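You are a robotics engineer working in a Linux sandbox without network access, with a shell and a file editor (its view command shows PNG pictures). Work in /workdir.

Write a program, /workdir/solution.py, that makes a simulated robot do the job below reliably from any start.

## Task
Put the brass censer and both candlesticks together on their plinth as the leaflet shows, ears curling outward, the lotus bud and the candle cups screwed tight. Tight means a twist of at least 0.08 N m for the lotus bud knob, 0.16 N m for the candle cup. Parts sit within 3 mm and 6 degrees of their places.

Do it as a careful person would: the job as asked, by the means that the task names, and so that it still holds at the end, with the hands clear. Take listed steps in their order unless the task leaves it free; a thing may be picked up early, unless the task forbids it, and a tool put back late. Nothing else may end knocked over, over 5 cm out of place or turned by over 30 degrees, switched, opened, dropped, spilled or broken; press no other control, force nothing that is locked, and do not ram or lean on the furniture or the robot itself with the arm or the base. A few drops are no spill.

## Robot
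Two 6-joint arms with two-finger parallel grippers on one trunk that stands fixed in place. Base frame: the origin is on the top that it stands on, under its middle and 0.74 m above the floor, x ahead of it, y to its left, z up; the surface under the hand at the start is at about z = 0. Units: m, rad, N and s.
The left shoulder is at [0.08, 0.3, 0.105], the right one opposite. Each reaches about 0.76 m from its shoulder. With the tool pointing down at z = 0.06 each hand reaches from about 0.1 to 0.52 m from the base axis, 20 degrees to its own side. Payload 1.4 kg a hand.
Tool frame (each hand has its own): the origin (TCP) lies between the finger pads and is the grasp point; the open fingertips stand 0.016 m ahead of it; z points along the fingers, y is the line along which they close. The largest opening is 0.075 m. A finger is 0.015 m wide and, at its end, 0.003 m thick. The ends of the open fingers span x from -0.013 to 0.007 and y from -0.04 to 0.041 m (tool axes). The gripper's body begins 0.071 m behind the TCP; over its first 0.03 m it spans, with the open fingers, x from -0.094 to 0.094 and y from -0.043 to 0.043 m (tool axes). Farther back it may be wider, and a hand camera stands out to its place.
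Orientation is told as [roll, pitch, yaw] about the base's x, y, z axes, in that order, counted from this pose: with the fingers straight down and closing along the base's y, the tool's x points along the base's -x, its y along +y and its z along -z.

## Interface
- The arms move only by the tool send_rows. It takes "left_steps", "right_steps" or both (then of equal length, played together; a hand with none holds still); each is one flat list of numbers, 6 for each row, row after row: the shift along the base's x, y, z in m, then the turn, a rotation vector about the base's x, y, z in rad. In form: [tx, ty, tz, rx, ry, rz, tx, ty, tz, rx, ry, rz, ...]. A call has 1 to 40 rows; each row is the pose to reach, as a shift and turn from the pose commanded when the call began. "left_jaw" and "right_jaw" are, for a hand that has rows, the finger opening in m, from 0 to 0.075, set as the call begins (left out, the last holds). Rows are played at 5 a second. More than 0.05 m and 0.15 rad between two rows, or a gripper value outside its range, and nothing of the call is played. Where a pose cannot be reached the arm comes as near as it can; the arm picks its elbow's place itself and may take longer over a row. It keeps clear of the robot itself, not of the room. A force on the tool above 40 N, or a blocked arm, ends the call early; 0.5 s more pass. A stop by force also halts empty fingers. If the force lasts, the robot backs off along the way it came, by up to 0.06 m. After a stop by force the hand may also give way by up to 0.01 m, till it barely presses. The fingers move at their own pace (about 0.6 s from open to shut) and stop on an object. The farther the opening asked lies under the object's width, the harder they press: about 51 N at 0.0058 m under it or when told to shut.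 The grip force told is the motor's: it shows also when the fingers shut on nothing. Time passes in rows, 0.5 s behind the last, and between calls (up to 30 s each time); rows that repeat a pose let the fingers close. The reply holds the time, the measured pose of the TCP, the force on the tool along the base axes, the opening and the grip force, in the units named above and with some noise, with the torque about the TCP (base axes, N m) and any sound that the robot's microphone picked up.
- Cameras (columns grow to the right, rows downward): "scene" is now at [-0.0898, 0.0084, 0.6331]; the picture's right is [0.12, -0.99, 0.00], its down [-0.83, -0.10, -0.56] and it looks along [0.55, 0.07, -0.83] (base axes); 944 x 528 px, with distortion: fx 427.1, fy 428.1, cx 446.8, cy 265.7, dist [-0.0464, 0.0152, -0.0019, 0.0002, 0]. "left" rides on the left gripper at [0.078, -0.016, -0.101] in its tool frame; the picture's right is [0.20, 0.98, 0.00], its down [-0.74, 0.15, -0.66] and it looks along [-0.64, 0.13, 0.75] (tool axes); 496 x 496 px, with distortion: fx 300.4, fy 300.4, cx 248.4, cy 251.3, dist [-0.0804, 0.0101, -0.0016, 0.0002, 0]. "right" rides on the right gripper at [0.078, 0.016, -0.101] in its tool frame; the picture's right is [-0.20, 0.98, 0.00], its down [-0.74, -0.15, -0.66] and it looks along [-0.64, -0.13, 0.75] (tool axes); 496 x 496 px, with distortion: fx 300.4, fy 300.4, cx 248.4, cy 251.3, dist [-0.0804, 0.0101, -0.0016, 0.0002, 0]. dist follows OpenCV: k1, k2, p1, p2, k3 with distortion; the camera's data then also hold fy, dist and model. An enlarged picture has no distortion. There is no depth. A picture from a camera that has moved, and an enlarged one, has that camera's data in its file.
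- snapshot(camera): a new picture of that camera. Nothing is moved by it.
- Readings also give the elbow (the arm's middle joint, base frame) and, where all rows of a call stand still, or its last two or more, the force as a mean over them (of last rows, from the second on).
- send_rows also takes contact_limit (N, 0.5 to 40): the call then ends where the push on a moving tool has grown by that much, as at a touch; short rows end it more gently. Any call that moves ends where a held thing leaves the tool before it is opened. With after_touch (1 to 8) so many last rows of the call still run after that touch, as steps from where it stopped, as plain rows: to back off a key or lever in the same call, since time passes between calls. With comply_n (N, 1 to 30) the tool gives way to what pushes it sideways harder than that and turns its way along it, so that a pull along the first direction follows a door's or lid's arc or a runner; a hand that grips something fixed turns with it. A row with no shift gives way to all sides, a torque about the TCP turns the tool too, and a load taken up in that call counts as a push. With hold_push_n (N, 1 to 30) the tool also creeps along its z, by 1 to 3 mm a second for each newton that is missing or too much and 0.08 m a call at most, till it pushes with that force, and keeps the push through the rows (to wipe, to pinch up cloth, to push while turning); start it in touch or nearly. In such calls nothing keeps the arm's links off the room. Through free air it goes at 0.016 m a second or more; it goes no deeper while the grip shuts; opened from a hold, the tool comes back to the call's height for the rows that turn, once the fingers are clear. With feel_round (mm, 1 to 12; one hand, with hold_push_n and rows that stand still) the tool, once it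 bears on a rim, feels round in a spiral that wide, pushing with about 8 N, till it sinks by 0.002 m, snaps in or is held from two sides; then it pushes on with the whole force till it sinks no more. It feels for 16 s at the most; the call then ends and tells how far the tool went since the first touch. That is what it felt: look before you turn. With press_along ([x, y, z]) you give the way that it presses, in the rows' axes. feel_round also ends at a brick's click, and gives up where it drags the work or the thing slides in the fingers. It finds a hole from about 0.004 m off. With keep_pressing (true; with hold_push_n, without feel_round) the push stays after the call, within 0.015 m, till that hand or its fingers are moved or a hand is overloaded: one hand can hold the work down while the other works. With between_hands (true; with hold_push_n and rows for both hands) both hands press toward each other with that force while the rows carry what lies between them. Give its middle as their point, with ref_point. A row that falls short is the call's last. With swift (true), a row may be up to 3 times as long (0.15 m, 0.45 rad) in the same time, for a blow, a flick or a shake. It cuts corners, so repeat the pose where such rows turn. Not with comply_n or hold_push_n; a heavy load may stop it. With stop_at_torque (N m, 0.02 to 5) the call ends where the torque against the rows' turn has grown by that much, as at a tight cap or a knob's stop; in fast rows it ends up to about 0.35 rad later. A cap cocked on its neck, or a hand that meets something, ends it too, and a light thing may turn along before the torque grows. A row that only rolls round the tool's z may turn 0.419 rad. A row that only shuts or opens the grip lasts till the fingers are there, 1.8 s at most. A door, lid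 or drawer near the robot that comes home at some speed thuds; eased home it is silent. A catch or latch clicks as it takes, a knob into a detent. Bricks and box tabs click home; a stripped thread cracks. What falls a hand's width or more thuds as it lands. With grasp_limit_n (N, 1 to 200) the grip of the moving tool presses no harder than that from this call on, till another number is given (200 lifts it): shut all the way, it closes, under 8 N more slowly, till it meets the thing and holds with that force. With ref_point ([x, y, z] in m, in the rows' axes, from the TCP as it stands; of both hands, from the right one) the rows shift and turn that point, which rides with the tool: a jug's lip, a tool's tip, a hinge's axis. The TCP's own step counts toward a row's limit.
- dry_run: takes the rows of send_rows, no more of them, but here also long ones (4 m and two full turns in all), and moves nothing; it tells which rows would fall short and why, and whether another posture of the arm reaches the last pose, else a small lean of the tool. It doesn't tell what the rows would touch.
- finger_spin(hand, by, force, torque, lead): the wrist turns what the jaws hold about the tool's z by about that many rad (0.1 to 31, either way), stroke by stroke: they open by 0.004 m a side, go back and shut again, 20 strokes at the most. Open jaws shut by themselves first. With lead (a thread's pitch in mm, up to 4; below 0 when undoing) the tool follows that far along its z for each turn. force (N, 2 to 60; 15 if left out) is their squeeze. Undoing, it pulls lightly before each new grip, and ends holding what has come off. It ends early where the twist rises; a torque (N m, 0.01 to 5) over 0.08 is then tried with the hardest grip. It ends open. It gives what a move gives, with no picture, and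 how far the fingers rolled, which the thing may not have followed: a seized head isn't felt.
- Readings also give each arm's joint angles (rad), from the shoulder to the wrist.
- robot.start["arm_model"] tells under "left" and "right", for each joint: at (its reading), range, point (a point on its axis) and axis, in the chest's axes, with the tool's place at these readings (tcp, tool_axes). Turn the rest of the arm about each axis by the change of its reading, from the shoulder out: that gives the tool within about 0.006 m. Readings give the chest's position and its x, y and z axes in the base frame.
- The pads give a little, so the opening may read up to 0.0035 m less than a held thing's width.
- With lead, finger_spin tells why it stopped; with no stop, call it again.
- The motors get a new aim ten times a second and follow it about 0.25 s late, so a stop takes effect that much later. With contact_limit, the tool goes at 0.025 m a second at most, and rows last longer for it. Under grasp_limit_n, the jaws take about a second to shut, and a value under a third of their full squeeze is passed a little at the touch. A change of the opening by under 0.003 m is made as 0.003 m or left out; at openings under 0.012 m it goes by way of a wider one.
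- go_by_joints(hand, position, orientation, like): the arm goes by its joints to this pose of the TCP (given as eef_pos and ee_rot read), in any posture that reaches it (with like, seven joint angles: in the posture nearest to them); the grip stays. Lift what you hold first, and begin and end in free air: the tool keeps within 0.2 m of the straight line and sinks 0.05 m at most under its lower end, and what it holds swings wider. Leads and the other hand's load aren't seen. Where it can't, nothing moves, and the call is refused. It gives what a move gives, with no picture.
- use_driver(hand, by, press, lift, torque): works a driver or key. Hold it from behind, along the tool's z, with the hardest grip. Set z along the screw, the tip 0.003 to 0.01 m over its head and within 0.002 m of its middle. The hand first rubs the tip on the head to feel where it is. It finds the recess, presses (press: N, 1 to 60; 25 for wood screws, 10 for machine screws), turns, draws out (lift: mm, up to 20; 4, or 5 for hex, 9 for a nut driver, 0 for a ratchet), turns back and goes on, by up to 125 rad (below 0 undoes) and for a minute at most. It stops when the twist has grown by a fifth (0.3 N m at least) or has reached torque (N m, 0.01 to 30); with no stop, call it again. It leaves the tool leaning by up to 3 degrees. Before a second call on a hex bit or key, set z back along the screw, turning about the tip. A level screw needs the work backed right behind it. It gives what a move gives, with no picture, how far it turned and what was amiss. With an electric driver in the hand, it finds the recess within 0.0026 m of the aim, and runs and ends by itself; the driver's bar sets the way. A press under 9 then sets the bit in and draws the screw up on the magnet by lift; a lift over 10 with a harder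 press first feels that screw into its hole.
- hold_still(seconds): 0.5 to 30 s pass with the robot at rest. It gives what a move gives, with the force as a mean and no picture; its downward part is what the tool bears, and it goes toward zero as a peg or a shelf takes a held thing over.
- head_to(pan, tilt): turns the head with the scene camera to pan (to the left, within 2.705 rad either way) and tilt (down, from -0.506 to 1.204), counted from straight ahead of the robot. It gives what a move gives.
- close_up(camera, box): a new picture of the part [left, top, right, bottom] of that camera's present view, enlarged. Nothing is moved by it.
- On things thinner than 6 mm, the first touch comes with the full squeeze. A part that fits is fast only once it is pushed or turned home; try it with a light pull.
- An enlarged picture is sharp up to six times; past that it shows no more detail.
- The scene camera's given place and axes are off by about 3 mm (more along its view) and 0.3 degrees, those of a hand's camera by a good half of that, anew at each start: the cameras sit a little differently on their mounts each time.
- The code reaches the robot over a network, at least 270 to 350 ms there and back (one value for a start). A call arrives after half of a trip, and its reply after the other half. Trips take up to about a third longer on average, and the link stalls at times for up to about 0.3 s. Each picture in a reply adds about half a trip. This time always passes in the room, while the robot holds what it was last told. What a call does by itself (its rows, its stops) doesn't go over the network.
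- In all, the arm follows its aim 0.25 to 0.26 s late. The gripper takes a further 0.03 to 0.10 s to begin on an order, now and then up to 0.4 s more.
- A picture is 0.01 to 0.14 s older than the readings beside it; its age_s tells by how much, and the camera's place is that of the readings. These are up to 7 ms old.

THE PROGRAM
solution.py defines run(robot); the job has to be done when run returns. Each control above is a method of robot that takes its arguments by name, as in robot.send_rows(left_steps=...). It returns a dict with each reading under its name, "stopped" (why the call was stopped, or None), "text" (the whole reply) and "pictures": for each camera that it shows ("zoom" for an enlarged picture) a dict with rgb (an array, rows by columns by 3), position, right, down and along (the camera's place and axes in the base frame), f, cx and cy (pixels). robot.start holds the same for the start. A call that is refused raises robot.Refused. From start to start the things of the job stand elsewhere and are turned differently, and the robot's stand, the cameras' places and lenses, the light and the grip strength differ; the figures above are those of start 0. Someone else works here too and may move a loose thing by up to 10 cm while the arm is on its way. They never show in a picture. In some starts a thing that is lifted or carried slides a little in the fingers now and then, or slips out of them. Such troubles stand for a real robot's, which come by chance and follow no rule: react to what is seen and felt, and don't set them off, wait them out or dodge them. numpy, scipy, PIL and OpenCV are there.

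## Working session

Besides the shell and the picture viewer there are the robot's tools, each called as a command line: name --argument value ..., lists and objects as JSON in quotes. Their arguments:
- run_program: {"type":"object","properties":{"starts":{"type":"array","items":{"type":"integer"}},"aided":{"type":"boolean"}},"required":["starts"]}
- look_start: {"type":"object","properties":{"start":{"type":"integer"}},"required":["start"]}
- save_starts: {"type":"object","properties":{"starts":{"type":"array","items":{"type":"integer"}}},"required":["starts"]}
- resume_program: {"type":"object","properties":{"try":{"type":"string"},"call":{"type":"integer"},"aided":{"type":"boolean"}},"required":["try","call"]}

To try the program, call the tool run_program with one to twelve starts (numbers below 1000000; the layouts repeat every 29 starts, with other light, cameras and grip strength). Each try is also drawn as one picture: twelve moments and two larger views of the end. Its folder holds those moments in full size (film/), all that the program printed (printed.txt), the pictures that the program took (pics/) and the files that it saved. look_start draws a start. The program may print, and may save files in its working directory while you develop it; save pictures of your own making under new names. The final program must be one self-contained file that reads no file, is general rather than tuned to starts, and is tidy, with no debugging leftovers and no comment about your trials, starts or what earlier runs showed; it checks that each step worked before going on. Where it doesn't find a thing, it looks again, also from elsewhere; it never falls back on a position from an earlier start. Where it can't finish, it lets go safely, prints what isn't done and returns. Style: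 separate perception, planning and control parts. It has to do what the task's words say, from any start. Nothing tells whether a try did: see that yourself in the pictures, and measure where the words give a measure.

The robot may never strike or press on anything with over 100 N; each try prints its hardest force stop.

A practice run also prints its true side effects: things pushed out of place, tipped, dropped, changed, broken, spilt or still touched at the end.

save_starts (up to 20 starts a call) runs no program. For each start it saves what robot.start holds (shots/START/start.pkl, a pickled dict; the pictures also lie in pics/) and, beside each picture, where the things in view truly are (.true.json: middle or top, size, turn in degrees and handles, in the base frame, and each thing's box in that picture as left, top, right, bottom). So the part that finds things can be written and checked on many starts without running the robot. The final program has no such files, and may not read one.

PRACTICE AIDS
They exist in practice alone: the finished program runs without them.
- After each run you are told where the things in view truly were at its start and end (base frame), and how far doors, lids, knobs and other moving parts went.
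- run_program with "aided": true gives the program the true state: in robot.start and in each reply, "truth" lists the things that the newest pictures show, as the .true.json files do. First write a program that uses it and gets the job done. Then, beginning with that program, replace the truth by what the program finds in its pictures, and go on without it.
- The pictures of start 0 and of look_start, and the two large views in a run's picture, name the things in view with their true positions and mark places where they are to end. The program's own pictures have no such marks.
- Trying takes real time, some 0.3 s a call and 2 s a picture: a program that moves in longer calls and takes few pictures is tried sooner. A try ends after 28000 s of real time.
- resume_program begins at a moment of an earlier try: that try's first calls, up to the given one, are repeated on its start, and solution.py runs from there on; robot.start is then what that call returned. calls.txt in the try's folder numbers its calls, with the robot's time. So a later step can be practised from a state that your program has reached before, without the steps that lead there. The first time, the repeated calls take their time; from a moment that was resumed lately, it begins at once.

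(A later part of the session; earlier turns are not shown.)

```bash
cd /workdir && ls && wc -l src/*.py && cat dev/mk.sh dev/few.py dev/lg.sh dev/ed.py
```

```text
__pycache__
cache
dev
pics
runs
shots
solution.py
src
start0
   125 src/00_head.py
   145 src/10_arm.py
   171 src/20_shapes.py
    63 src/21_parts.py
    55 src/22_hand.py
   150 src/23_scene.py
   286 src/30_view.py
   251 src/35_fit.py
   179 src/40_find.py
   151 src/50_plan.py
   210 src/55_grasp.py
   144 src/56_planner.py
   299 src/60_drive.py
   318 src/70_look.py
   283 src/75_hands.py
   123 src/80_job.py
  2953 total
#!/bin/bash
cd /workdir; cat src/[0-8]*.py dev/rec.py "$@" > solution.py; python3 -m py_compile solution.py; date
Job.TRIES_FOR_A_STEP=7
#!/bin/bash
# lg.sh RUN [from to] [pattern]
f=/workdir/runs/$1/log.txt
if [ -z "$2" ]; then grep -E 'MOVE|TROUBLE|SEAT|STOPPED|says|LEAFLET|HANDOVER|SET DOWN|STROKE|END' $f | grep -v "every row is in reach" | cut -c1-${W:-170}
else awk -F'[][ ]' -v a=$2 -v b=$3 '$2>=a && $2<=b' $f | grep -E "${4:-.}" | grep -v "CHECKPOINT\|every row is in reach" | sed 's/  */ /g; s/\[ /[/g' | cut -c1-${W:-230}; fi
def sub(f,a,b,c=1):
    f=f if '/' in f else __import__('glob').glob(f'/workdir/src/{f}*')[0]
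    s=open(f).read(); assert a in s,(f,a); open(f,'w').write(s.replace(a,b,c))
def between(f,a,b,new):
    f=f if '/' in f else __import__('glob').glob(f'/workdir/src/{f}*')[0]
    s=open(f).read(); i=s.index(a); j=s.index(b,i+1) if b else len(s); open(f,'w').write(s[:i]+new+s[j:])
```

```bash
cd /workdir && cat src/80_job.py
```

```text
# =============================================================================
# The job
# =============================================================================

class Job:
    """Works through the leaflet's steps, always from what the scene is seen to be."""

    TRIES_FOR_A_STEP = 24
    TRIES_WITH_A_GRIP = 4

    def __init__(self, robot):
        rng = np.random.default_rng(0)
        self.driver, self.scene = Driver(robot), Scene()
        self.mover = Mover(self.driver, self.scene, rng)
        self.lookout = Lookout(self.driver, self.scene, self.mover, rng)
        self.planner = Planner(self.driver.arms, self.scene, rng)
        self.hands = Hands(self.driver, self.scene, self.mover, self.lookout, self.planner)
        self.move, self.sought = None, []

    def assemble(self):
        tries, troubles = collections.Counter(), 0
        while seats := self.scene.pending() or self.final_check():
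            tries[seats[0].shape] += 1
            try:
                if troubles:
                    self.recover(troubles)
                self.advance(seats)
                troubles = 0
            except (Trouble, np.linalg.LinAlgError) as trouble:
                log("TROUBLE", trouble)  #D
                troubles += 1
                if tries[seats[0].shape] > self.TRIES_FOR_A_STEP:
                    raise Trouble(str(trouble)) from trouble
            if tries[seats[0].shape] > 2 * self.TRIES_FOR_A_STEP:
                raise Trouble(f"the {seats[0].shape.name} cannot be brought to its seat")
            checkpoint(self)  #D

    def advance(self, seats):
        """Does the next piece of work toward finishing the seats of one step."""
        if self.scene.grip:
            return self.deliver(self.scene.grip, self.move)
        missing = self.scene.missing()
        if missing and (missing != self.sought or seats[0].shape in missing):
            self.lookout.search()
            self.sought = self.scene.missing()
            if self.scene.pending() != seats:
                return None
        for seat in seats:
            if seat.part:
                return self.hands.tighten(seat)
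        self.move = self.planner.next_move(seats)
        log("MOVE", self.move.part.shape.name, self.move.part.pose[:3, 3].round(3), self.move.grasp.side, self.move.part.shape.holds.index(self.move.grasp.hold), round(np.arccos(-self.move.grasp.pose[2, 2]) / DEG), round(self.move.grasp.cost, 1), self.move.seat and (bool(self.move.seat.base), self.move.seat.pose[:3, 3].round(3)))  #D
        return self.hands.take(self.move)

    def deliver(self, grip, move):
        """Brings the gripped part to its seat, by way of the other hand if need be; else sets it down."""
        move.tries += 1
        arm, seat = self.driver.arms[grip.side], move.seat
        if seat and (seat.base is None or seat.base.part) and move.tries <= self.TRIES_WITH_A_GRIP:
            if spin := self.planner.target(seat).spin_for(arm, grip):
                return self.hands.put(seat, *spin)
            if handover := self.planner.handover(grip, seat):
                log("HANDOVER", round(handover.cost, 1), grip.part.shape.holds.index(handover.taking.hold), handover.tool[:3, 3].round(3))  #D
                return self.hands.hand_over(handover)
        return self.set_down(grip)

    def set_down(self, grip):
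        seat = self.planner.place_to_rest(grip)
        log("SET DOWN", seat.pose[:3, 3].round(3))  #D
        self.hands.put(seat, *self.planner.target(seat).spin_for(self.driver.arms[grip.side], grip))

    def recover(self, troubles):
        """Gets the hands clear after trouble; if it lasts, looks at everything anew."""
        self.hands.get_clear()
        if troubles > 1:
            if not self.scene.grip:
                for side in SIDES:
                    self.mover.rise(side)
                    self.mover.park(side)
            self.lookout.check_plinth()
            for direction in self.lookout.HEAD_SEARCH:
                self.lookout.scan(self.driver.turn_head(*direction))

    def final_check(self):
        """Parks the arms and looks the set over. Returns the seats that need more work."""
        with contextlib.suppress(Trouble):
            self.hands.get_clear()
            for side in SIDES:
                self.mover.park(side)
            self.lookout.scan(self.lookout.face(self.scene.plinth.part.middle, 150) or self.driver.snapshot("scene"))
        return self.scene.pending()

    def let_go(self):
        """Leaves whatever is held on the table, and parks the arms."""
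        with contextlib.suppress(Trouble):
            self.hands.get_clear()
        for _ in range(3):
            with contextlib.suppress(Trouble):
                if self.scene.grip:
                    self.set_down(self.scene.grip)
        for side in SIDES:
            with contextlib.suppress(Trouble):
                self.hands.get_clear()
                self.mover.park(side)

    def undone(self):
        return [f"{seat.shape.name} not {'tight' if seat.part else 'in place'}" for seat in self.scene.seats if not seat.done]


def run(robot):
    robot = Recorder(robot)  #D
    job = Job(robot)
    try:
        job.lookout.survey()
        after_survey(job)  #D
        job.assemble()
        print("The censer and both candlesticks are assembled on the plinth.")
    except Trouble as trouble:
        job.let_go()
        print(f"Stopped: {trouble}. Not done: {', '.join(job.undone())}.")
    log("END", job.undone(), "cpu", time.process_time())  #D
```

```bash
cd /workdir && cat src/70_look.py src/35_fit.py
```

```text
# =============================================================================
# Control: keeping an eye on things
# =============================================================================

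class Lookout:
    """Takes pictures and keeps the scene up to date from them.

    puzzles are where brass was seen but no part made out. unseen weighs the places to be searched.
    """

    TOUR = ((0.35, 0.41, 0.23, -0.55, 0.75, -0.3), (0.41, 0.36, 0.24, -0.75, 0.63, 0.65),
            (0.3, 0.33, 0.22, -0.44, 0.78, -0.35), (0.35, 0.29, 0.25, -0.91, 0.78, -0.35),
            (0.36, 0.27, 0.21, -0.48, 0.36, -0.27), (0.37, 0.25, 0.26, -0.35, 0.49, 0.53),
            (0.3, 0.16, 0.22, -0.9, 0.55, 0.24), (0.24, 0.08, 0.21, -0.54, 0.68, -0.71),
            (0.26, 0.06, 0.23, -0.09, 0.73, 0.16), (0.4, 0.02, 0.21, -0.44, 0.52, 0.18),
            (0.42, 0.13, 0.26, 0.23, 0.6, -0.38), (0.36, 0.17, 0.21, 0.1, 0.48, 0.24))
    HEAD_TOUR = (0.4, 0.75), (-0.4, 0.75), (0, 0.6), (0, 0.95)
    HEAD_SEARCH = (0, 1.05), (0.9, 1.0), (-0.9, 1.0)
    LOOKS = 18
    PLACES = np.array([place for place in level_grid((-0.01, 0.64), (-0.81, 0.82), 0.03, 0.03).reshape(-1, 3)
                       if 0.1 < np.hypot(place[0] - 0.06, abs(place[1]) - 0.3) < 0.6 and norm(place) > 0.1])

    def __init__(self, driver, scene, mover, rng):
        self.driver, self.scene, self.mover, self.rng = driver, scene, mover, rng
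        self.puzzles, self.unseen = [], np.ones(len(self.PLACES))

    def blockers(self, without=()):
        bodies = self.scene.things() + self.mover.bodies("left") + self.mover.bodies("right")
        return [body for body in bodies if body not in without]

    # --- Getting to know the robot and the table

    def survey(self):
        """Calibrates the arms and cameras, and finds all things."""
        views = self.calibrate()
        leaflet = find_leaflet(self.driver.rig.landmarks, self.rng)
        self.scene.fixtures += [leaflet] if leaflet else []
        self.search()
        if not self.scene.plinth.part:
            raise Trouble("the plinth is nowhere to be seen")
        self.level(views)
        self.measure_plinth(self.scene.plinth.part)
        self.scene.note_table()

    def calibrate(self):
        """Takes overlapping pictures with all cameras and adjusts the rig to them; returns the views."""
        driver, views = self.driver, []
        for side, arm in driver.arms.items():
            place = driver.pose(side)[:2, 3]
            driver.swing(side, [arm.backward(tool_pose([*place, *way[:1]], 0, way[1])) for way in ((0.165, 0.15), (0.23, 0.6))])
            driver.relax(side)
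            self.mover.travel(side, parked(arm))
        views += [driver.turn_head(*direction) for direction in self.HEAD_TOUR]
        views.append(driver.close_up("scene", np.array([[0.55, 0.25, 0.1], [0.55, -0.25, 0.1]]), 0.05))
        for side, arm in driver.arms.items():
            for x, y, z, heading, tilt, roll in self.TOUR:
                tool = tool_pose([x, y * arm.sign, z], heading * arm.sign, tilt) @ turn(2, roll * arm.sign)
                self.mover.travel(side, arm.backward(tool))
                views.append(driver.snapshot(side))
            self.mover.travel(side, parked(arm))
        fitting = driver.rig.calibrate(views)
        log("cal", fitting)  #D
        if np.median(fitting) < 15:
            raise Trouble("the pictures show too little to calibrate the arms")
        return views

    def level(self, views):
        """Lays the calibrated frame's z = 0 on the table, as the standing parts show it from several sides."""
        points, spreads, masks = [], [], [past_fingers(view) for view in views]
        for part in [part for part in self.scene.loose if lean_of(part.pose) < DEG]:
            seeing = [view for view, mask in zip(views, masks) if view.inside(pixels := view.pixels(part.box)).all()
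                      and mask[tuple(pixels.astype(int).T[::-1])].all()]
            seeing = [views[0]] + sorted(seeing, key=lambda view: -view.scale_at(part.middle))[:4]
            probe = Body(part.shape, part.pose, spread(4, 4, 5, 0.3, 0.3, 3))
            fit_bodies([probe], seeing, self.scene.things([part]), reach=6 * MM)
            if probe.support > SURE - 0.1:
                points.append(probe.pose[:3, 3])
                spreads.append(np.hypot(probe.doubt[2, 2] ** 0.5, 0.4 * MM))
        change = table_plane(np.reshape(points, (-1, 3)), np.array(spreads))
        log("level", mm(difference(change, np.eye(4))), "rest", (apply(change, np.reshape(points, (-1, 3)))[:, 2] / MM).round(1), (np.array(spreads) / MM).round(1))  #D
        self.driver.rig.move_frame(change)
        eye = self.driver.wide_view("scene").eye
        for body in self.scene.things():
            height, ray = body.pose[2, 3] * (lean_of(body.pose) > DEG), apply(change, body.pose[:3, 3]) - eye
            body.pose = make_pose(body.pose[:3, :3], eye + ray * (height - eye[2]) / ray[2])

    def measure_plinth(self, plinth):
        self.face(plinth.middle, 150)
        views = [self.driver.close_up("scene", apply(plinth.pose, [[x, 0, PLINTH_TOP]]), 0.085) for x in (-0.125, 0, 0.125)]
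        plinth.pose, plinth.doubt = standing(*plinth.pose[:2, 3], 0, yaw_of(plinth.pose)), spread(5, 5, 0.15, 0.03, 0.03, 2)
        self.fit([plinth], [view for view in views if view], [self.scene.plinth.part], 9 * MM, "plinth")
        plinth.pose = standing(*plinth.pose[:2, 3], 0, yaw_of(plinth.pose))

    # --- Finding things

    def search(self):
        """Looks until all is found: from the head, and then with an arm posed to show what was hidden."""
        boards = [body for body in self.scene.fixtures if body.shape.look == "paper"]
        self.unseen[:] = ~hidden(self.driver.wide_view("scene").eye, self.PLACES, boards)
        for side in SIDES:
            self.mover.park(side)
        for attempt in range(self.LOOKS):
            if self.scene.plinth.part and not self.scene.missing():
                break
            if attempt < len(self.HEAD_SEARCH):
                self.scan(self.driver.turn_head(*self.HEAD_SEARCH[attempt]))
            elif attempt == len(self.HEAD_SEARCH):
                self.check_seats()
            else:
                with contextlib.suppress(Trouble):
                    self.look_from_elsewhere()

    def look_from_elsewhere(self):
        driver, lookouts = self.driver, {}
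        for side, arm in driver.arms.items():
            own = (self.PLACES[:, 1] * arm.sign > -0.05) & (self.unseen > 0.02 * self.unseen.max())
            if own.any():
                lookouts[side] = best_lookout(arm, driver.wide_view(side), driver.rig.mounts[side],
                                              driver.wide_view("scene").eye, self.PLACES[own], self.unseen[own],
                                              self.scene, self.rng)
        side = max(lookouts, key=lambda side: lookouts[side][0])
        log("  lookout", side, round(lookouts[side][0], 1), "of", self.unseen.sum().round(1), lookouts[side][2].round(2))  #D
        self.mover.park(OTHER[side])
        self.mover.travel(side, lookouts[side][1], WIDE_OPEN)
        self.review(side, lookouts[side][2], 200)

    def review(self, side, point, border=130):
        """Looks around a point from the head and from a hand. Returns whether anything has changed."""
        view = self.face(point, border) or self.driver.snapshot("scene")
        return self.scan(view) | self.scan(self.driver.snapshot(side))

    def scan(self, view):
        """Forgets the parts that a wide view shows to be gone, and notes new ones. Returns whether there were any."""
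        scene = self.scene
        if not scene.plinth.part:
            scene.plinth.part = find_plinth(view, self.blockers())
        before = [part for part in scene.things() if part.shape.holds]
        shares = dict(zip(before, brass_shown(view, before, self.blockers(before))))
        log("  scan", view.camera, [(p.shape.name[-4:], round(float(a), 2), round(float(b), 2), round(float(c), 2)) for p, (a, b, c) in shares.items() if a > 0.3 and b < 0.75])  #D
        keep("scan", view, bodies=[(b.shape.name, b.pose) for b in scene.things()], qs=dict(self.driver.q))  #D
        for part, (shown, _, bare) in shares.items():
            if shown > 0.35 and bare > 0.5:
                scene.forget(part)
        if scene.missing():
            self.unseen[well_seen(view, self.PLACES, self.blockers(scene.things()))] *= 0.15
            self.unseen[well_seen(view, self.PLACES, self.blockers())] *= 0.3
        tried = [] if scene.missing() else list(self.puzzles)
        while blobs := [(place, radius) for place, radius in brass_blobs(view, self.blockers())
                        if all(norm(place - other) > 0.012 for other in tried)]:
            tried.append(blobs[0][0])
            part = self.examine(view.camera, *blobs[0])
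            if not part:
                self.note_puzzle(blobs[0][0])
                continue
            scene.loose.append(part)
            scene.fixtures += post_under(part)
            if scene.shortage(part.shape) < 0:
                twins = [twin for twin in scene.loose if twin.shape is part.shape]
                unseen = [twin for twin in twins if twin in shares and shares[twin][0] <= 0.35]
                for twin in unseen or [min(twins, key=lambda twin: twin.support)]:
                    scene.forget(twin)
        return set(before) != {part for part in scene.things() if part.shape.holds}

    def note_puzzle(self, place):
        if all(norm(place - other) > 0.02 for other in self.puzzles):
            self.unseen[norm(self.PLACES - place) < 0.04] += 3
        self.puzzles.append(place)

    def examine(self, camera, place, radius):
        """The part that a patch of brass is: standing as usual, or else a missing one that has fallen."""
        view, known, plinth = self.driver.close_up(camera, place[None], radius + 0.035), self.blockers(), self.scene.plinth.part
        if view is None:
            return None
        part = identify(view, place, radius, [(shape, rest) for shape in PARTS for rest in usual_rests(shape)], known)
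        if not part and self.scene.table is not None:
            on_plinth = plinth.shape.distance(apply(inverse(plinth.pose), place[None]))[0] < 0.01
            part = identify(view, place, radius, [(shape, shift(z=height) @ rest) for shape in self.scene.missing()
                                                  for rest in shape.rests for height in (0, PLINTH_TOP)[:1 + on_plinth]], known)
        log("  blob", camera, place.round(3), round(radius, 3), part and (part.shape.name, part.pose[:3, 3].round(4), round(part.support, 2), round(lean_of(part.pose) / DEG)))  #D
        keep("blob", view, place=place, radius=radius, bodies=[(b.shape.name, b.pose) for b in self.scene.things()], qs=dict(self.driver.q), post=[(part.shape.name, part.pose)] if part else [])  #D
        return part

    def check_plinth(self):
        """Finds the plinth anew; if it has been moved, all that is on it goes along."""
        known = self.scene.plinth.part
        found = find_plinth(self.face(known.middle, 150) or self.driver.snapshot("scene"), self.blockers([known]))
        if found:
            offset = inverse(known.pose) @ found.pose
            found.pose = found.pose @ turn(2, np.pi * (offset[0, 0] < 0))
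            self.measure_plinth(found)
            if found.support > LIKELY and norm(difference(found.pose, known.pose) * [1, 1, 0, 0, 0, 0.15]) > 3 * MM:
                self.scene.carry(self.scene.plinth, found.pose @ inverse(known.pose))

    def check_seats(self):
        """Looks whether missing parts are in or on their seats."""
        for seat in self.scene.seats if self.scene.table is not None else ():
            if not seat.part and seat.base.part and self.scene.shortage(seat.shape) > 0:
                heights = {0.0, THREAD * (seat.twist > 0), min(seat.entry, 0.02)}
                parts = [Body(seat.shape, seat.raised(height), spread(3, 3, 1.5, 4, 4, 4)) for height in heights]
                views = self.zooms([], np.concatenate([part.box for part in parts]))
                for part in parts:
                    self.fit([part], views, tag="seat")
                part = max(parts, key=lambda part: part.support)
                if part.support > SURE and brass_shown(views[0], [part], [])[0][1] > 0.7:
                    self.settle(seat, part)

    def settle(self, seat, part):
        """Notes a part as seated if it is, and else as loose."""
        self.scene.forget(part)
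        self.scene.fill(seat if seat.base and seat.takes(part) else Seat(part.shape), part)

    # --- Measuring things

    def face(self, point, border=70):
        """Turns the head to a point unless that is well in view; returns the new view, if any."""
        view = self.driver.wide_view("scene")
        if view.inside(view.pixels(point), border):
            return None
        way = point - view.eye
        return self.driver.turn_head(np.arctan2(way[1], way[0]), min(1.2, np.arctan2(-way[2], norm(way[:2]))))

    def zooms(self, sides, points):
        self.face(points.mean(0))
        views = [self.driver.close_up(camera, points, 0.009) for camera in ["scene", *sides]]
        return [view for view in views if view]

    def fit(self, bodies, views, without=(), reach=4 * MM, tag=""):
        prior = [(b.shape if b.shape.name == "stack" else b.shape.name, b.pose, b.doubt) for b in bodies]  #D
        fitted = fit_bodies(bodies, views, self.blockers([*bodies, *without]), reach)
        log_fit(self, tag, bodies, views, fitted, prior, without, reach)  #D
        return fitted

    def locate(self, part, side):
        """Measures a loose part, and with it the hand that is about to take it."""
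        upright = lean_of(part.pose) < 1.5 * DEG
        tilt = 0.2 if upright else 2 if part.shape is EAR else 5
        part.doubt = spread(3, 3, 0.5 if upright else 1, tilt, tilt, 4)
        views = self.fit([part], self.zooms([side], part.box), reach=9 * MM, tag="locate")
        if part.support < LIKELY:
            self.scene.forget(part)
            raise Trouble(f"the {part.shape.name} is not where it was")
        self.driver.adopt(views)

    def guide(self, seat):
        """What a seat is on, as one body with its origin at the seat's mouth, and the parts that this is made of."""
        on_plinth = seat.base is self.scene.plinth
        parts = [seat.base.part] if on_plinth else [p for p in self.scene.stack(seat.base) if p is not seat.part]
        guide = merged(parts, seat.raised(seat.entry))
        guide.doubt = spread(0.6, 0.6, 0.15, 0.03, 0.03, 0.15) if on_plinth else spread(1, 1, 0.2, 0.1, 0.1, 1)
        return guide, parts

    def around(self, seat):
        """Points around the mouth of a seat."""
        span = 0.05 if seat.base is self.scene.plinth else 0.03
        return apply(seat.raised(seat.entry - 0.02), [(x, y, 0) for x in (-span, span) for y in (-span, span)])

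    def measure_grip(self, seat=None, sides=()):
< truncated lines 258-293 >
..., guide):
        """Shifts and turns what a seat is on to where it was seen."""
        if guide.support < LIKELY - 0.15:
            raise Trouble(f"the {seat.base.shape.name} is not where it was")
        mouth = seat.raised(seat.entry)
        self.scene.carry(seat.base, standing(*guide.pose[:2, 3], mouth[2, 3], yaw_of(guide.pose)) @ inverse(mouth))

    def inspect(self, seat, sides):
        """Measures how a part sits in its seat."""
        part = seat.part
        guide, members = self.guide(seat)
        probe = Body(part.shape, part.pose, spread(1.5, 1.5, 1.5, 2, 2, 3))
        views = self.zooms(sides, np.r_[part.box, self.around(seat)])
        views = self.fit([probe, guide], views, [part] + members, tag="inspect")
        if probe.support < LIKELY - 0.1:
            self.scene.forget(part)
            raise Trouble(f"the {part.shape.name} is not seen in its seat")
        self.note_guide(seat, guide)
        self.driver.adopt(views)
        part.pose = probe.pose
        log("  SEAT", part.shape.name, (np.array(seat.error(part)) / [MM, MM, DEG]).round(1), round(lean_of(part.pose) / DEG, 1))  #D
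        self.settle(seat, part)
        if not seat.part:
            raise Trouble(f"the {part.shape.name} does not sit right")


# =============================================================================
# Perception: fitting shapes to outlines
# =============================================================================

ROUGHNESS = {"brass": 0.12 * MM, "wood": 0.45 * MM}
EDGE_POINTS = 15


def spread(*values):
    """A pose covariance from spreads in mm (x, y, z) and degrees (about x, y, z)."""
    return np.diag((np.array(values, float) * np.repeat([MM, DEG], 3)) ** 2)


def doubt_at(doubt, frame, point):
    """A covariance given in a frame's axes about its origin, as one in the base's axes about point."""
    carry = np.kron(np.eye(2), frame[:3, :3])
    carry[:3, 3:] = np.cross(frame[:3, :3].T, point - frame[:3, 3]).T
    return carry @ doubt @ carry.T


def tint(rgb, look):
    """How much colours lean toward a material: about 1 on it, 0 on the table."""
    red, green, blue = (rgb[..., i].astype(np.float32) for i in range(3))
    if look == "brass":
        return np.clip((np.minimum(green, 1.1 * red) - blue) / (green + blue + 16) / 0.3, 0, 1.3)
    if look == "wood":
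        return np.clip((red - np.minimum(green, blue)) / (red + blue + 16) / 0.12 + 0.4, 0, 1.3)
    return np.zeros_like(red)


def hulls_of(view, body):
    """For each piece: its corners on the picture's hull, in order, and their pixels."""
    pixels, first, hulls = view.pixels(apply(body.pose, body.shape.corners)), 0, []
    for piece in body.shape.pieces:
        own = pixels[first:first + len(piece.corners)]
        first += len(own)
        order = cv2.convexHull(own.astype(np.float32), returnPoints=False)[:, 0] if own.min() > -9e3 else []
        hulls.append((order, own[order]))
    return hulls


def paint(mask, hulls):
    for _, pixels in hulls:
        if len(pixels) > 2:
            cv2.fillConvexPoly(mask, np.round(pixels * 16).astype(np.int32), 1, shift=4)
    return mask


def silhouette(view, bodies):
    mask = np.zeros(view.size[::-1], np.uint8)
    for body in bodies:
        pixels = view.pixels(body.box)
        if (pixels.max(0) > 0).all() and (pixels.min(0) < view.size).all():
            paint(mask, hulls_of(view, body))
    return mask


def hidden(eye, points, bodies, margin=0.0):
    """Which points have one of the bodies, grown by margin, between them and the eye."""
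    out = np.zeros(len(points), bool)
    for body in bodies:
        back = inverse(body.pose)
        start = apply(back, eye)
        ways = apply(back, points) - start
        along = np.clip((body.shape.middle - start) @ ways.T / (ways ** 2).sum(1), 0, 1)
        near = np.flatnonzero(norm(start + along[:, None] * ways - body.shape.middle) < body.shape.radius + margin)
        for piece in body.shape.pieces if len(near) else ():
            height, rate = piece.planes[:, :3] @ start + piece.planes[:, 3] - margin, ways[near] @ piece.planes[:, :3].T
            cross = -height / np.where(abs(rate) < 1e-12, 1e-12, rate)
            enter = np.where(rate <= -1e-12, cross, 0.1).max(1)
            leave = np.where(rate > -1e-12, cross, 1).min(1)
            out[near] |= np.maximum(enter, 0.1) < np.minimum(leave, 1 - 3 * MM / norm(ways[near]))
    return out


class Outline:
    """Points on the visible outer outline of a body in a view, with their outward normals."""

    def __init__(self, view, body, others=(), count=220):
        hulls = hulls_of(view, body)
        extent = np.ptp(np.clip(view.pixels(body.box), 0, view.size), axis=0).sum()
        gap = max(1.0, 2 * extent / count)
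        columns = []
        for piece, (order, pixels) in zip(body.shape.pieces, hulls):
            if piece.give is None or len(order) < 3:
                continue
            sides = np.roll(pixels, -1, 0) - pixels
            run = np.r_[0, np.cumsum(norm(sides))]
            marks = np.arange(gap * (0.37 * len(columns) % 1), run[-1], gap)
            edge = np.minimum(np.searchsorted(run, marks, "right") - 1, len(order) - 1)
            start, end = order[edge], np.roll(order, -1)[edge]
            share = ((marks - run[edge]) / np.maximum(norm(sides)[edge], 1e-9))[:, None]
            normals = unit(sides[edge])[:, ::-1] * [1, -1]
            normals *= np.sign(((pixels[edge] - pixels.mean(0)) * normals).sum(1))[:, None]
            grazing = piece.round & (piece.corners[start, 2] != piece.corners[end, 2])
            columns.append((piece.corners[start] * (1 - share) + piece.corners[end] * share, normals,
                            np.maximum(piece.give, 0.012 * grazing), np.full(len(marks), piece.look)))
        if not columns:
            columns = [(np.zeros((0, 3)), np.zeros((0, 2)), np.zeros(0), np.zeros(0, str))]
        points, normals, give, looks = (np.concatenate(c) for c in zip(*columns))
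        places = apply(body.pose, points)
        pixels = view.pixels(places)
        own = paint(np.zeros(view.size[::-1], np.uint8), hulls)
        alike = silhouette(view, [o for o in others if o.shape.look == body.shape.look])

        def covered(mask, distance):
            spot = np.clip(np.round(pixels + distance * normals).astype(int), 0, view.size - 1)
            return mask[spot[:, 1], spot[:, 0]] > 0

        keep = view.inside(pixels, 3) & ~covered(own, 1.6) & ~covered(own, 3.5)
        self.whole = max(keep.sum(), 1)
        keep &= ~covered(alike, 0) & ~covered(alike, 4)
        keep[keep] = ~hidden(view.eye, places[keep], others, 0.7 * MM)
        self.points, self.normals, self.give, self.looks = points[keep], normals[keep], give[keep], looks[keep]
        self.pixels = pixels[keep]
        self.scale = view.scale_at(body.middle)
        self.spacing = gap / self.scale

    def __len__(self):
        return len(self.points)


def tint_slopes(view, look, shrink):
    """Gradient of the tint, in a picture made smaller by shrink; its length is at most 1."""
    key = look, shrink
    if key not in view.slopes:
        small = view.rgb if shrink == 1 else cv2.resize(view.rgb, None, fx=1 / shrink, fy=1 / shrink,
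                                                        interpolation=cv2.INTER_AREA)
        level = cv2.GaussianBlur(np.minimum(tint(small, look), 1), (0, 0), 1.0)
        slope = np.dstack([cv2.Sobel(level, cv2.CV_32F, 1, 0), cv2.Sobel(level, cv2.CV_32F, 0, 1)]) / 8
        view.slopes[key] = slope / np.sqrt((slope ** 2).sum(2, keepdims=True) + 0.1 ** 2)
    return view.slopes[key]


def best_shift(view, outline, reach, shrink=None):
    """The shift in pixels, within reach, that lays an outline best on the picture, and its score."""
    look = outline.looks[0]
    shrink = shrink or max(1, int(round(reach / 12)), int(outline.scale / 1500))
    slopes, used = tint_slopes(view, look, shrink), outline.looks == look
    steps = np.arange(-int(reach / shrink) - 1, int(reach / shrink) + 2)
    spots = np.round((outline.pixels[used] + 0.5) / shrink - 0.5).astype(int)
    columns = np.clip(spots[:, :1] + steps, 0, slopes.shape[1] - 1)
    rows = np.clip(spots[:, 1:] + steps, 0, slopes.shape[0] - 1)
    facing = -np.einsum("nrck,nk->nrc", slopes[rows[:, :, None], columns[:, None, :]],
                        outline.normals[used].astype(np.float32))
    score = (np.maximum(facing, 0) ** 2).mean(0)
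    score *= 1 - 0.1 * (steps[:, None] ** 2 + steps ** 2) / steps[-1] ** 2
    row, column = np.unravel_index(score.argmax(), score.shape)
    return np.array([steps[column], steps[row]]) * float(shrink), float(score.max())


def edges_near(view, outline, reach):
    """For each outline point, the likeliest edges along its normal: offsets (px) and weights."""
    offsets = np.arange(-reach - 5, reach + 5.1, 0.5, dtype=np.float32)
    line = outline.pixels[:, None] + offsets[:, None] * outline.normals[:, None]
    sideways = outline.normals[:, None, ::-1] * [1, -1]
    colours = sum(cv2.remap(view.smooth, (line + s * sideways).astype(np.float32), None, cv2.INTER_LINEAR,
                            borderMode=cv2.BORDER_REPLICATE) for s in (-1.2, 0, 1.2)) / 3
    level = np.zeros(colours.shape[:2], np.float32)
    for look in set(outline.looks):
        level[outline.looks == look] = np.minimum(tint(colours[outline.looks == look], look), 1)
    slope = norm(colours[:, 4:] - colours[:, :-4])[:, 7:-7]
    left, here, right = slope[:, :-2], slope[:, 1:-1], slope[:, 2:]
    inner = np.maximum(level[:, :-20], level[:, 5:-15])
    outer = np.minimum(level[:, 15:-5], level[:, 20:])
    sense = np.clip(0.25 + 1.5 * (inner - outer), 0.03, 1) * np.clip(1.25 - outer, 0.1, 1)
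    sense[outline.looks == "steel"] = 0.6
    contrast = here / (colours[:, 10:-10].mean(2) + 40)
    weight = sense * contrast ** 2 / (contrast ** 2 + 0.06 ** 2) * (here >= left) * (here > right)
    place = offsets[10:-10] + 0.25 * (left - right) / np.minimum(left - 2 * here + right, -1e-6)
    best = np.argsort(-weight, 1)[:, :3]
    weight = np.take_along_axis(weight, best, 1)
    return np.where(weight > 0, np.take_along_axis(place, best, 1), 0), weight


def fit_bodies(bodies, views, others=(), reach=0.004):
    """Moves bodies and cameras, within their doubts, so that the outlines lie on the pictures' edges.

    reach is how far off a body may be. Sets each body's pose, doubt, shown (the share of its outline
    that is not hidden), support (the share of that which was found) and evidence (by what length the
    found outline outweighs the rest). Returns copies of the views with their new poses and doubts.
    """
    views = [copy.copy(view) for view in views]
    things = list(bodies) + views
    priors = [thing.pose for thing in things]
    pairs = list(itertools.product(range(len(views)), range(len(bodies))))
    posed = 6 * len(things)
    stiffness = block_diag(*[np.linalg.inv(thing.doubt) for thing in things],
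                           np.eye(len(views)) / 0.25 ** 2, np.eye(len(pairs)) / 1.2 ** 2)
    extra = np.zeros(len(views) + len(pairs))
    normal, found = stiffness, {}
    for stage, (search, width) in enumerate(((0, 3.0), (6, 2.5), (4, 1.4), (3, 0.9))):
        sets = []
        for pair, (v, b) in enumerate(pairs):
            view, body = views[v], bodies[b]
            outline = Outline(view, body, [o for o in bodies if o is not body] + list(others))
            if len(outline) < 10:
                continue
            grow = max(1.0, outline.scale / 3500)
            if stage == 0:
                move, score = best_shift(view, outline, reach * outline.scale)
                if score < 0.12:
                    continue
                offsets, weights = (outline.normals @ move)[:, None], np.ones((len(outline), 1))
            else:
                offsets, weights = edges_near(view, outline, int(search * grow))
            if stage < 2:
                weights = weights * (outline.looks != "steel")[:, None]
            sets.append((pair, outline, offsets, weights, width * grow))
        for _ in range(2 if stage == 0 else 4):
            away = np.r_[np.concatenate([difference(t.pose, p) for t, p in zip(things, priors)]), extra]
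            normal, slope, found = stiffness.copy(), stiffness @ away, {}
            for pair, outline, offsets, weights, sigma in sets:
                v, b = pairs[pair]
                view, body = views[v], bodies[b]
                places = apply(body.pose, outline.points)
                local = apply(inverse(view.pose), places)
                pull = np.c_[outline.normals, -(outline.normals * local[:, :2]).sum(1) / local[:, 2]]
                pull = (pull * view.focal[0] / local[:, 2:]) @ view.pose[:3, :3].T
                give = outline.give * abs((pull @ body.pose[:3, :3])[:, :2] * outline.points[:, :2]).sum(1)
                bias, swell = v, len(views) + pair
                moved = ((view.pixels(places) - outline.pixels) * outline.normals).sum(1) + extra[bias]
                misses = (moved + give * (extra[swell] - 1))[:, None] - offsets
                widths = np.hypot(sigma, give)[:, None] if stage else np.full((len(outline), 1), 1e3)
                odds = weights * np.exp(-0.5 * (misses / widths) ** 2)
                trust = odds.sum(1) / (odds.sum(1) + 0.12)
                miss = (odds * misses).sum(1) / (odds.sum(1) + 1e-9)
                noise = np.hypot(np.hypot(0.3 if stage else 1.5, ROUGHNESS[body.shape.look] * outline.scale), 0.8 * give)
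                weight = trust / noise ** 2 * min(1.0, EDGE_POINTS / len(outline))
                rows = np.c_[pull, np.cross(places - body.pose[:3, 3], pull),
                             -pull, -np.cross(places - view.eye, pull), np.ones(len(pull)), give]
                used = np.r_[6 * b + np.arange(6), 6 * (len(bodies) + v) + np.arange(6), posed + bias, posed + swell]
                normal[np.ix_(used, used)] += rows.T @ (rows * weight[:, None])
                slope[used] += rows.T @ (weight * miss)
                found[v, b] = outline, trust
            change = -np.linalg.solve(normal, slope)
            for thing, step in zip(things, change[:posed].reshape(-1, 6)):
                thing.pose = nudge(thing.pose, step)
            extra += change[posed:]
    covariance = np.linalg.inv(normal)
    for index, thing in enumerate(things):
        thing.doubt = covariance[6 * index:6 * index + 6, 6 * index:6 * index + 6]
    for b, body in enumerate(bodies):
        seen = [(outline, trust) for (_, own), (outline, trust) in found.items() if own == b]
        body.shown = max((len(outline) / outline.whole for outline, _ in seen), default=0.0)
        body.support = float(np.concatenate([trust for _, trust in seen]).mean()) if seen else 0.0
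        body.evidence = sum((trust - 0.55).sum() * outline.spacing for outline, trust in seen)
    fit_bodies.found = {k: (*v, None) for k, v in found.items()}  #D
    return views
```

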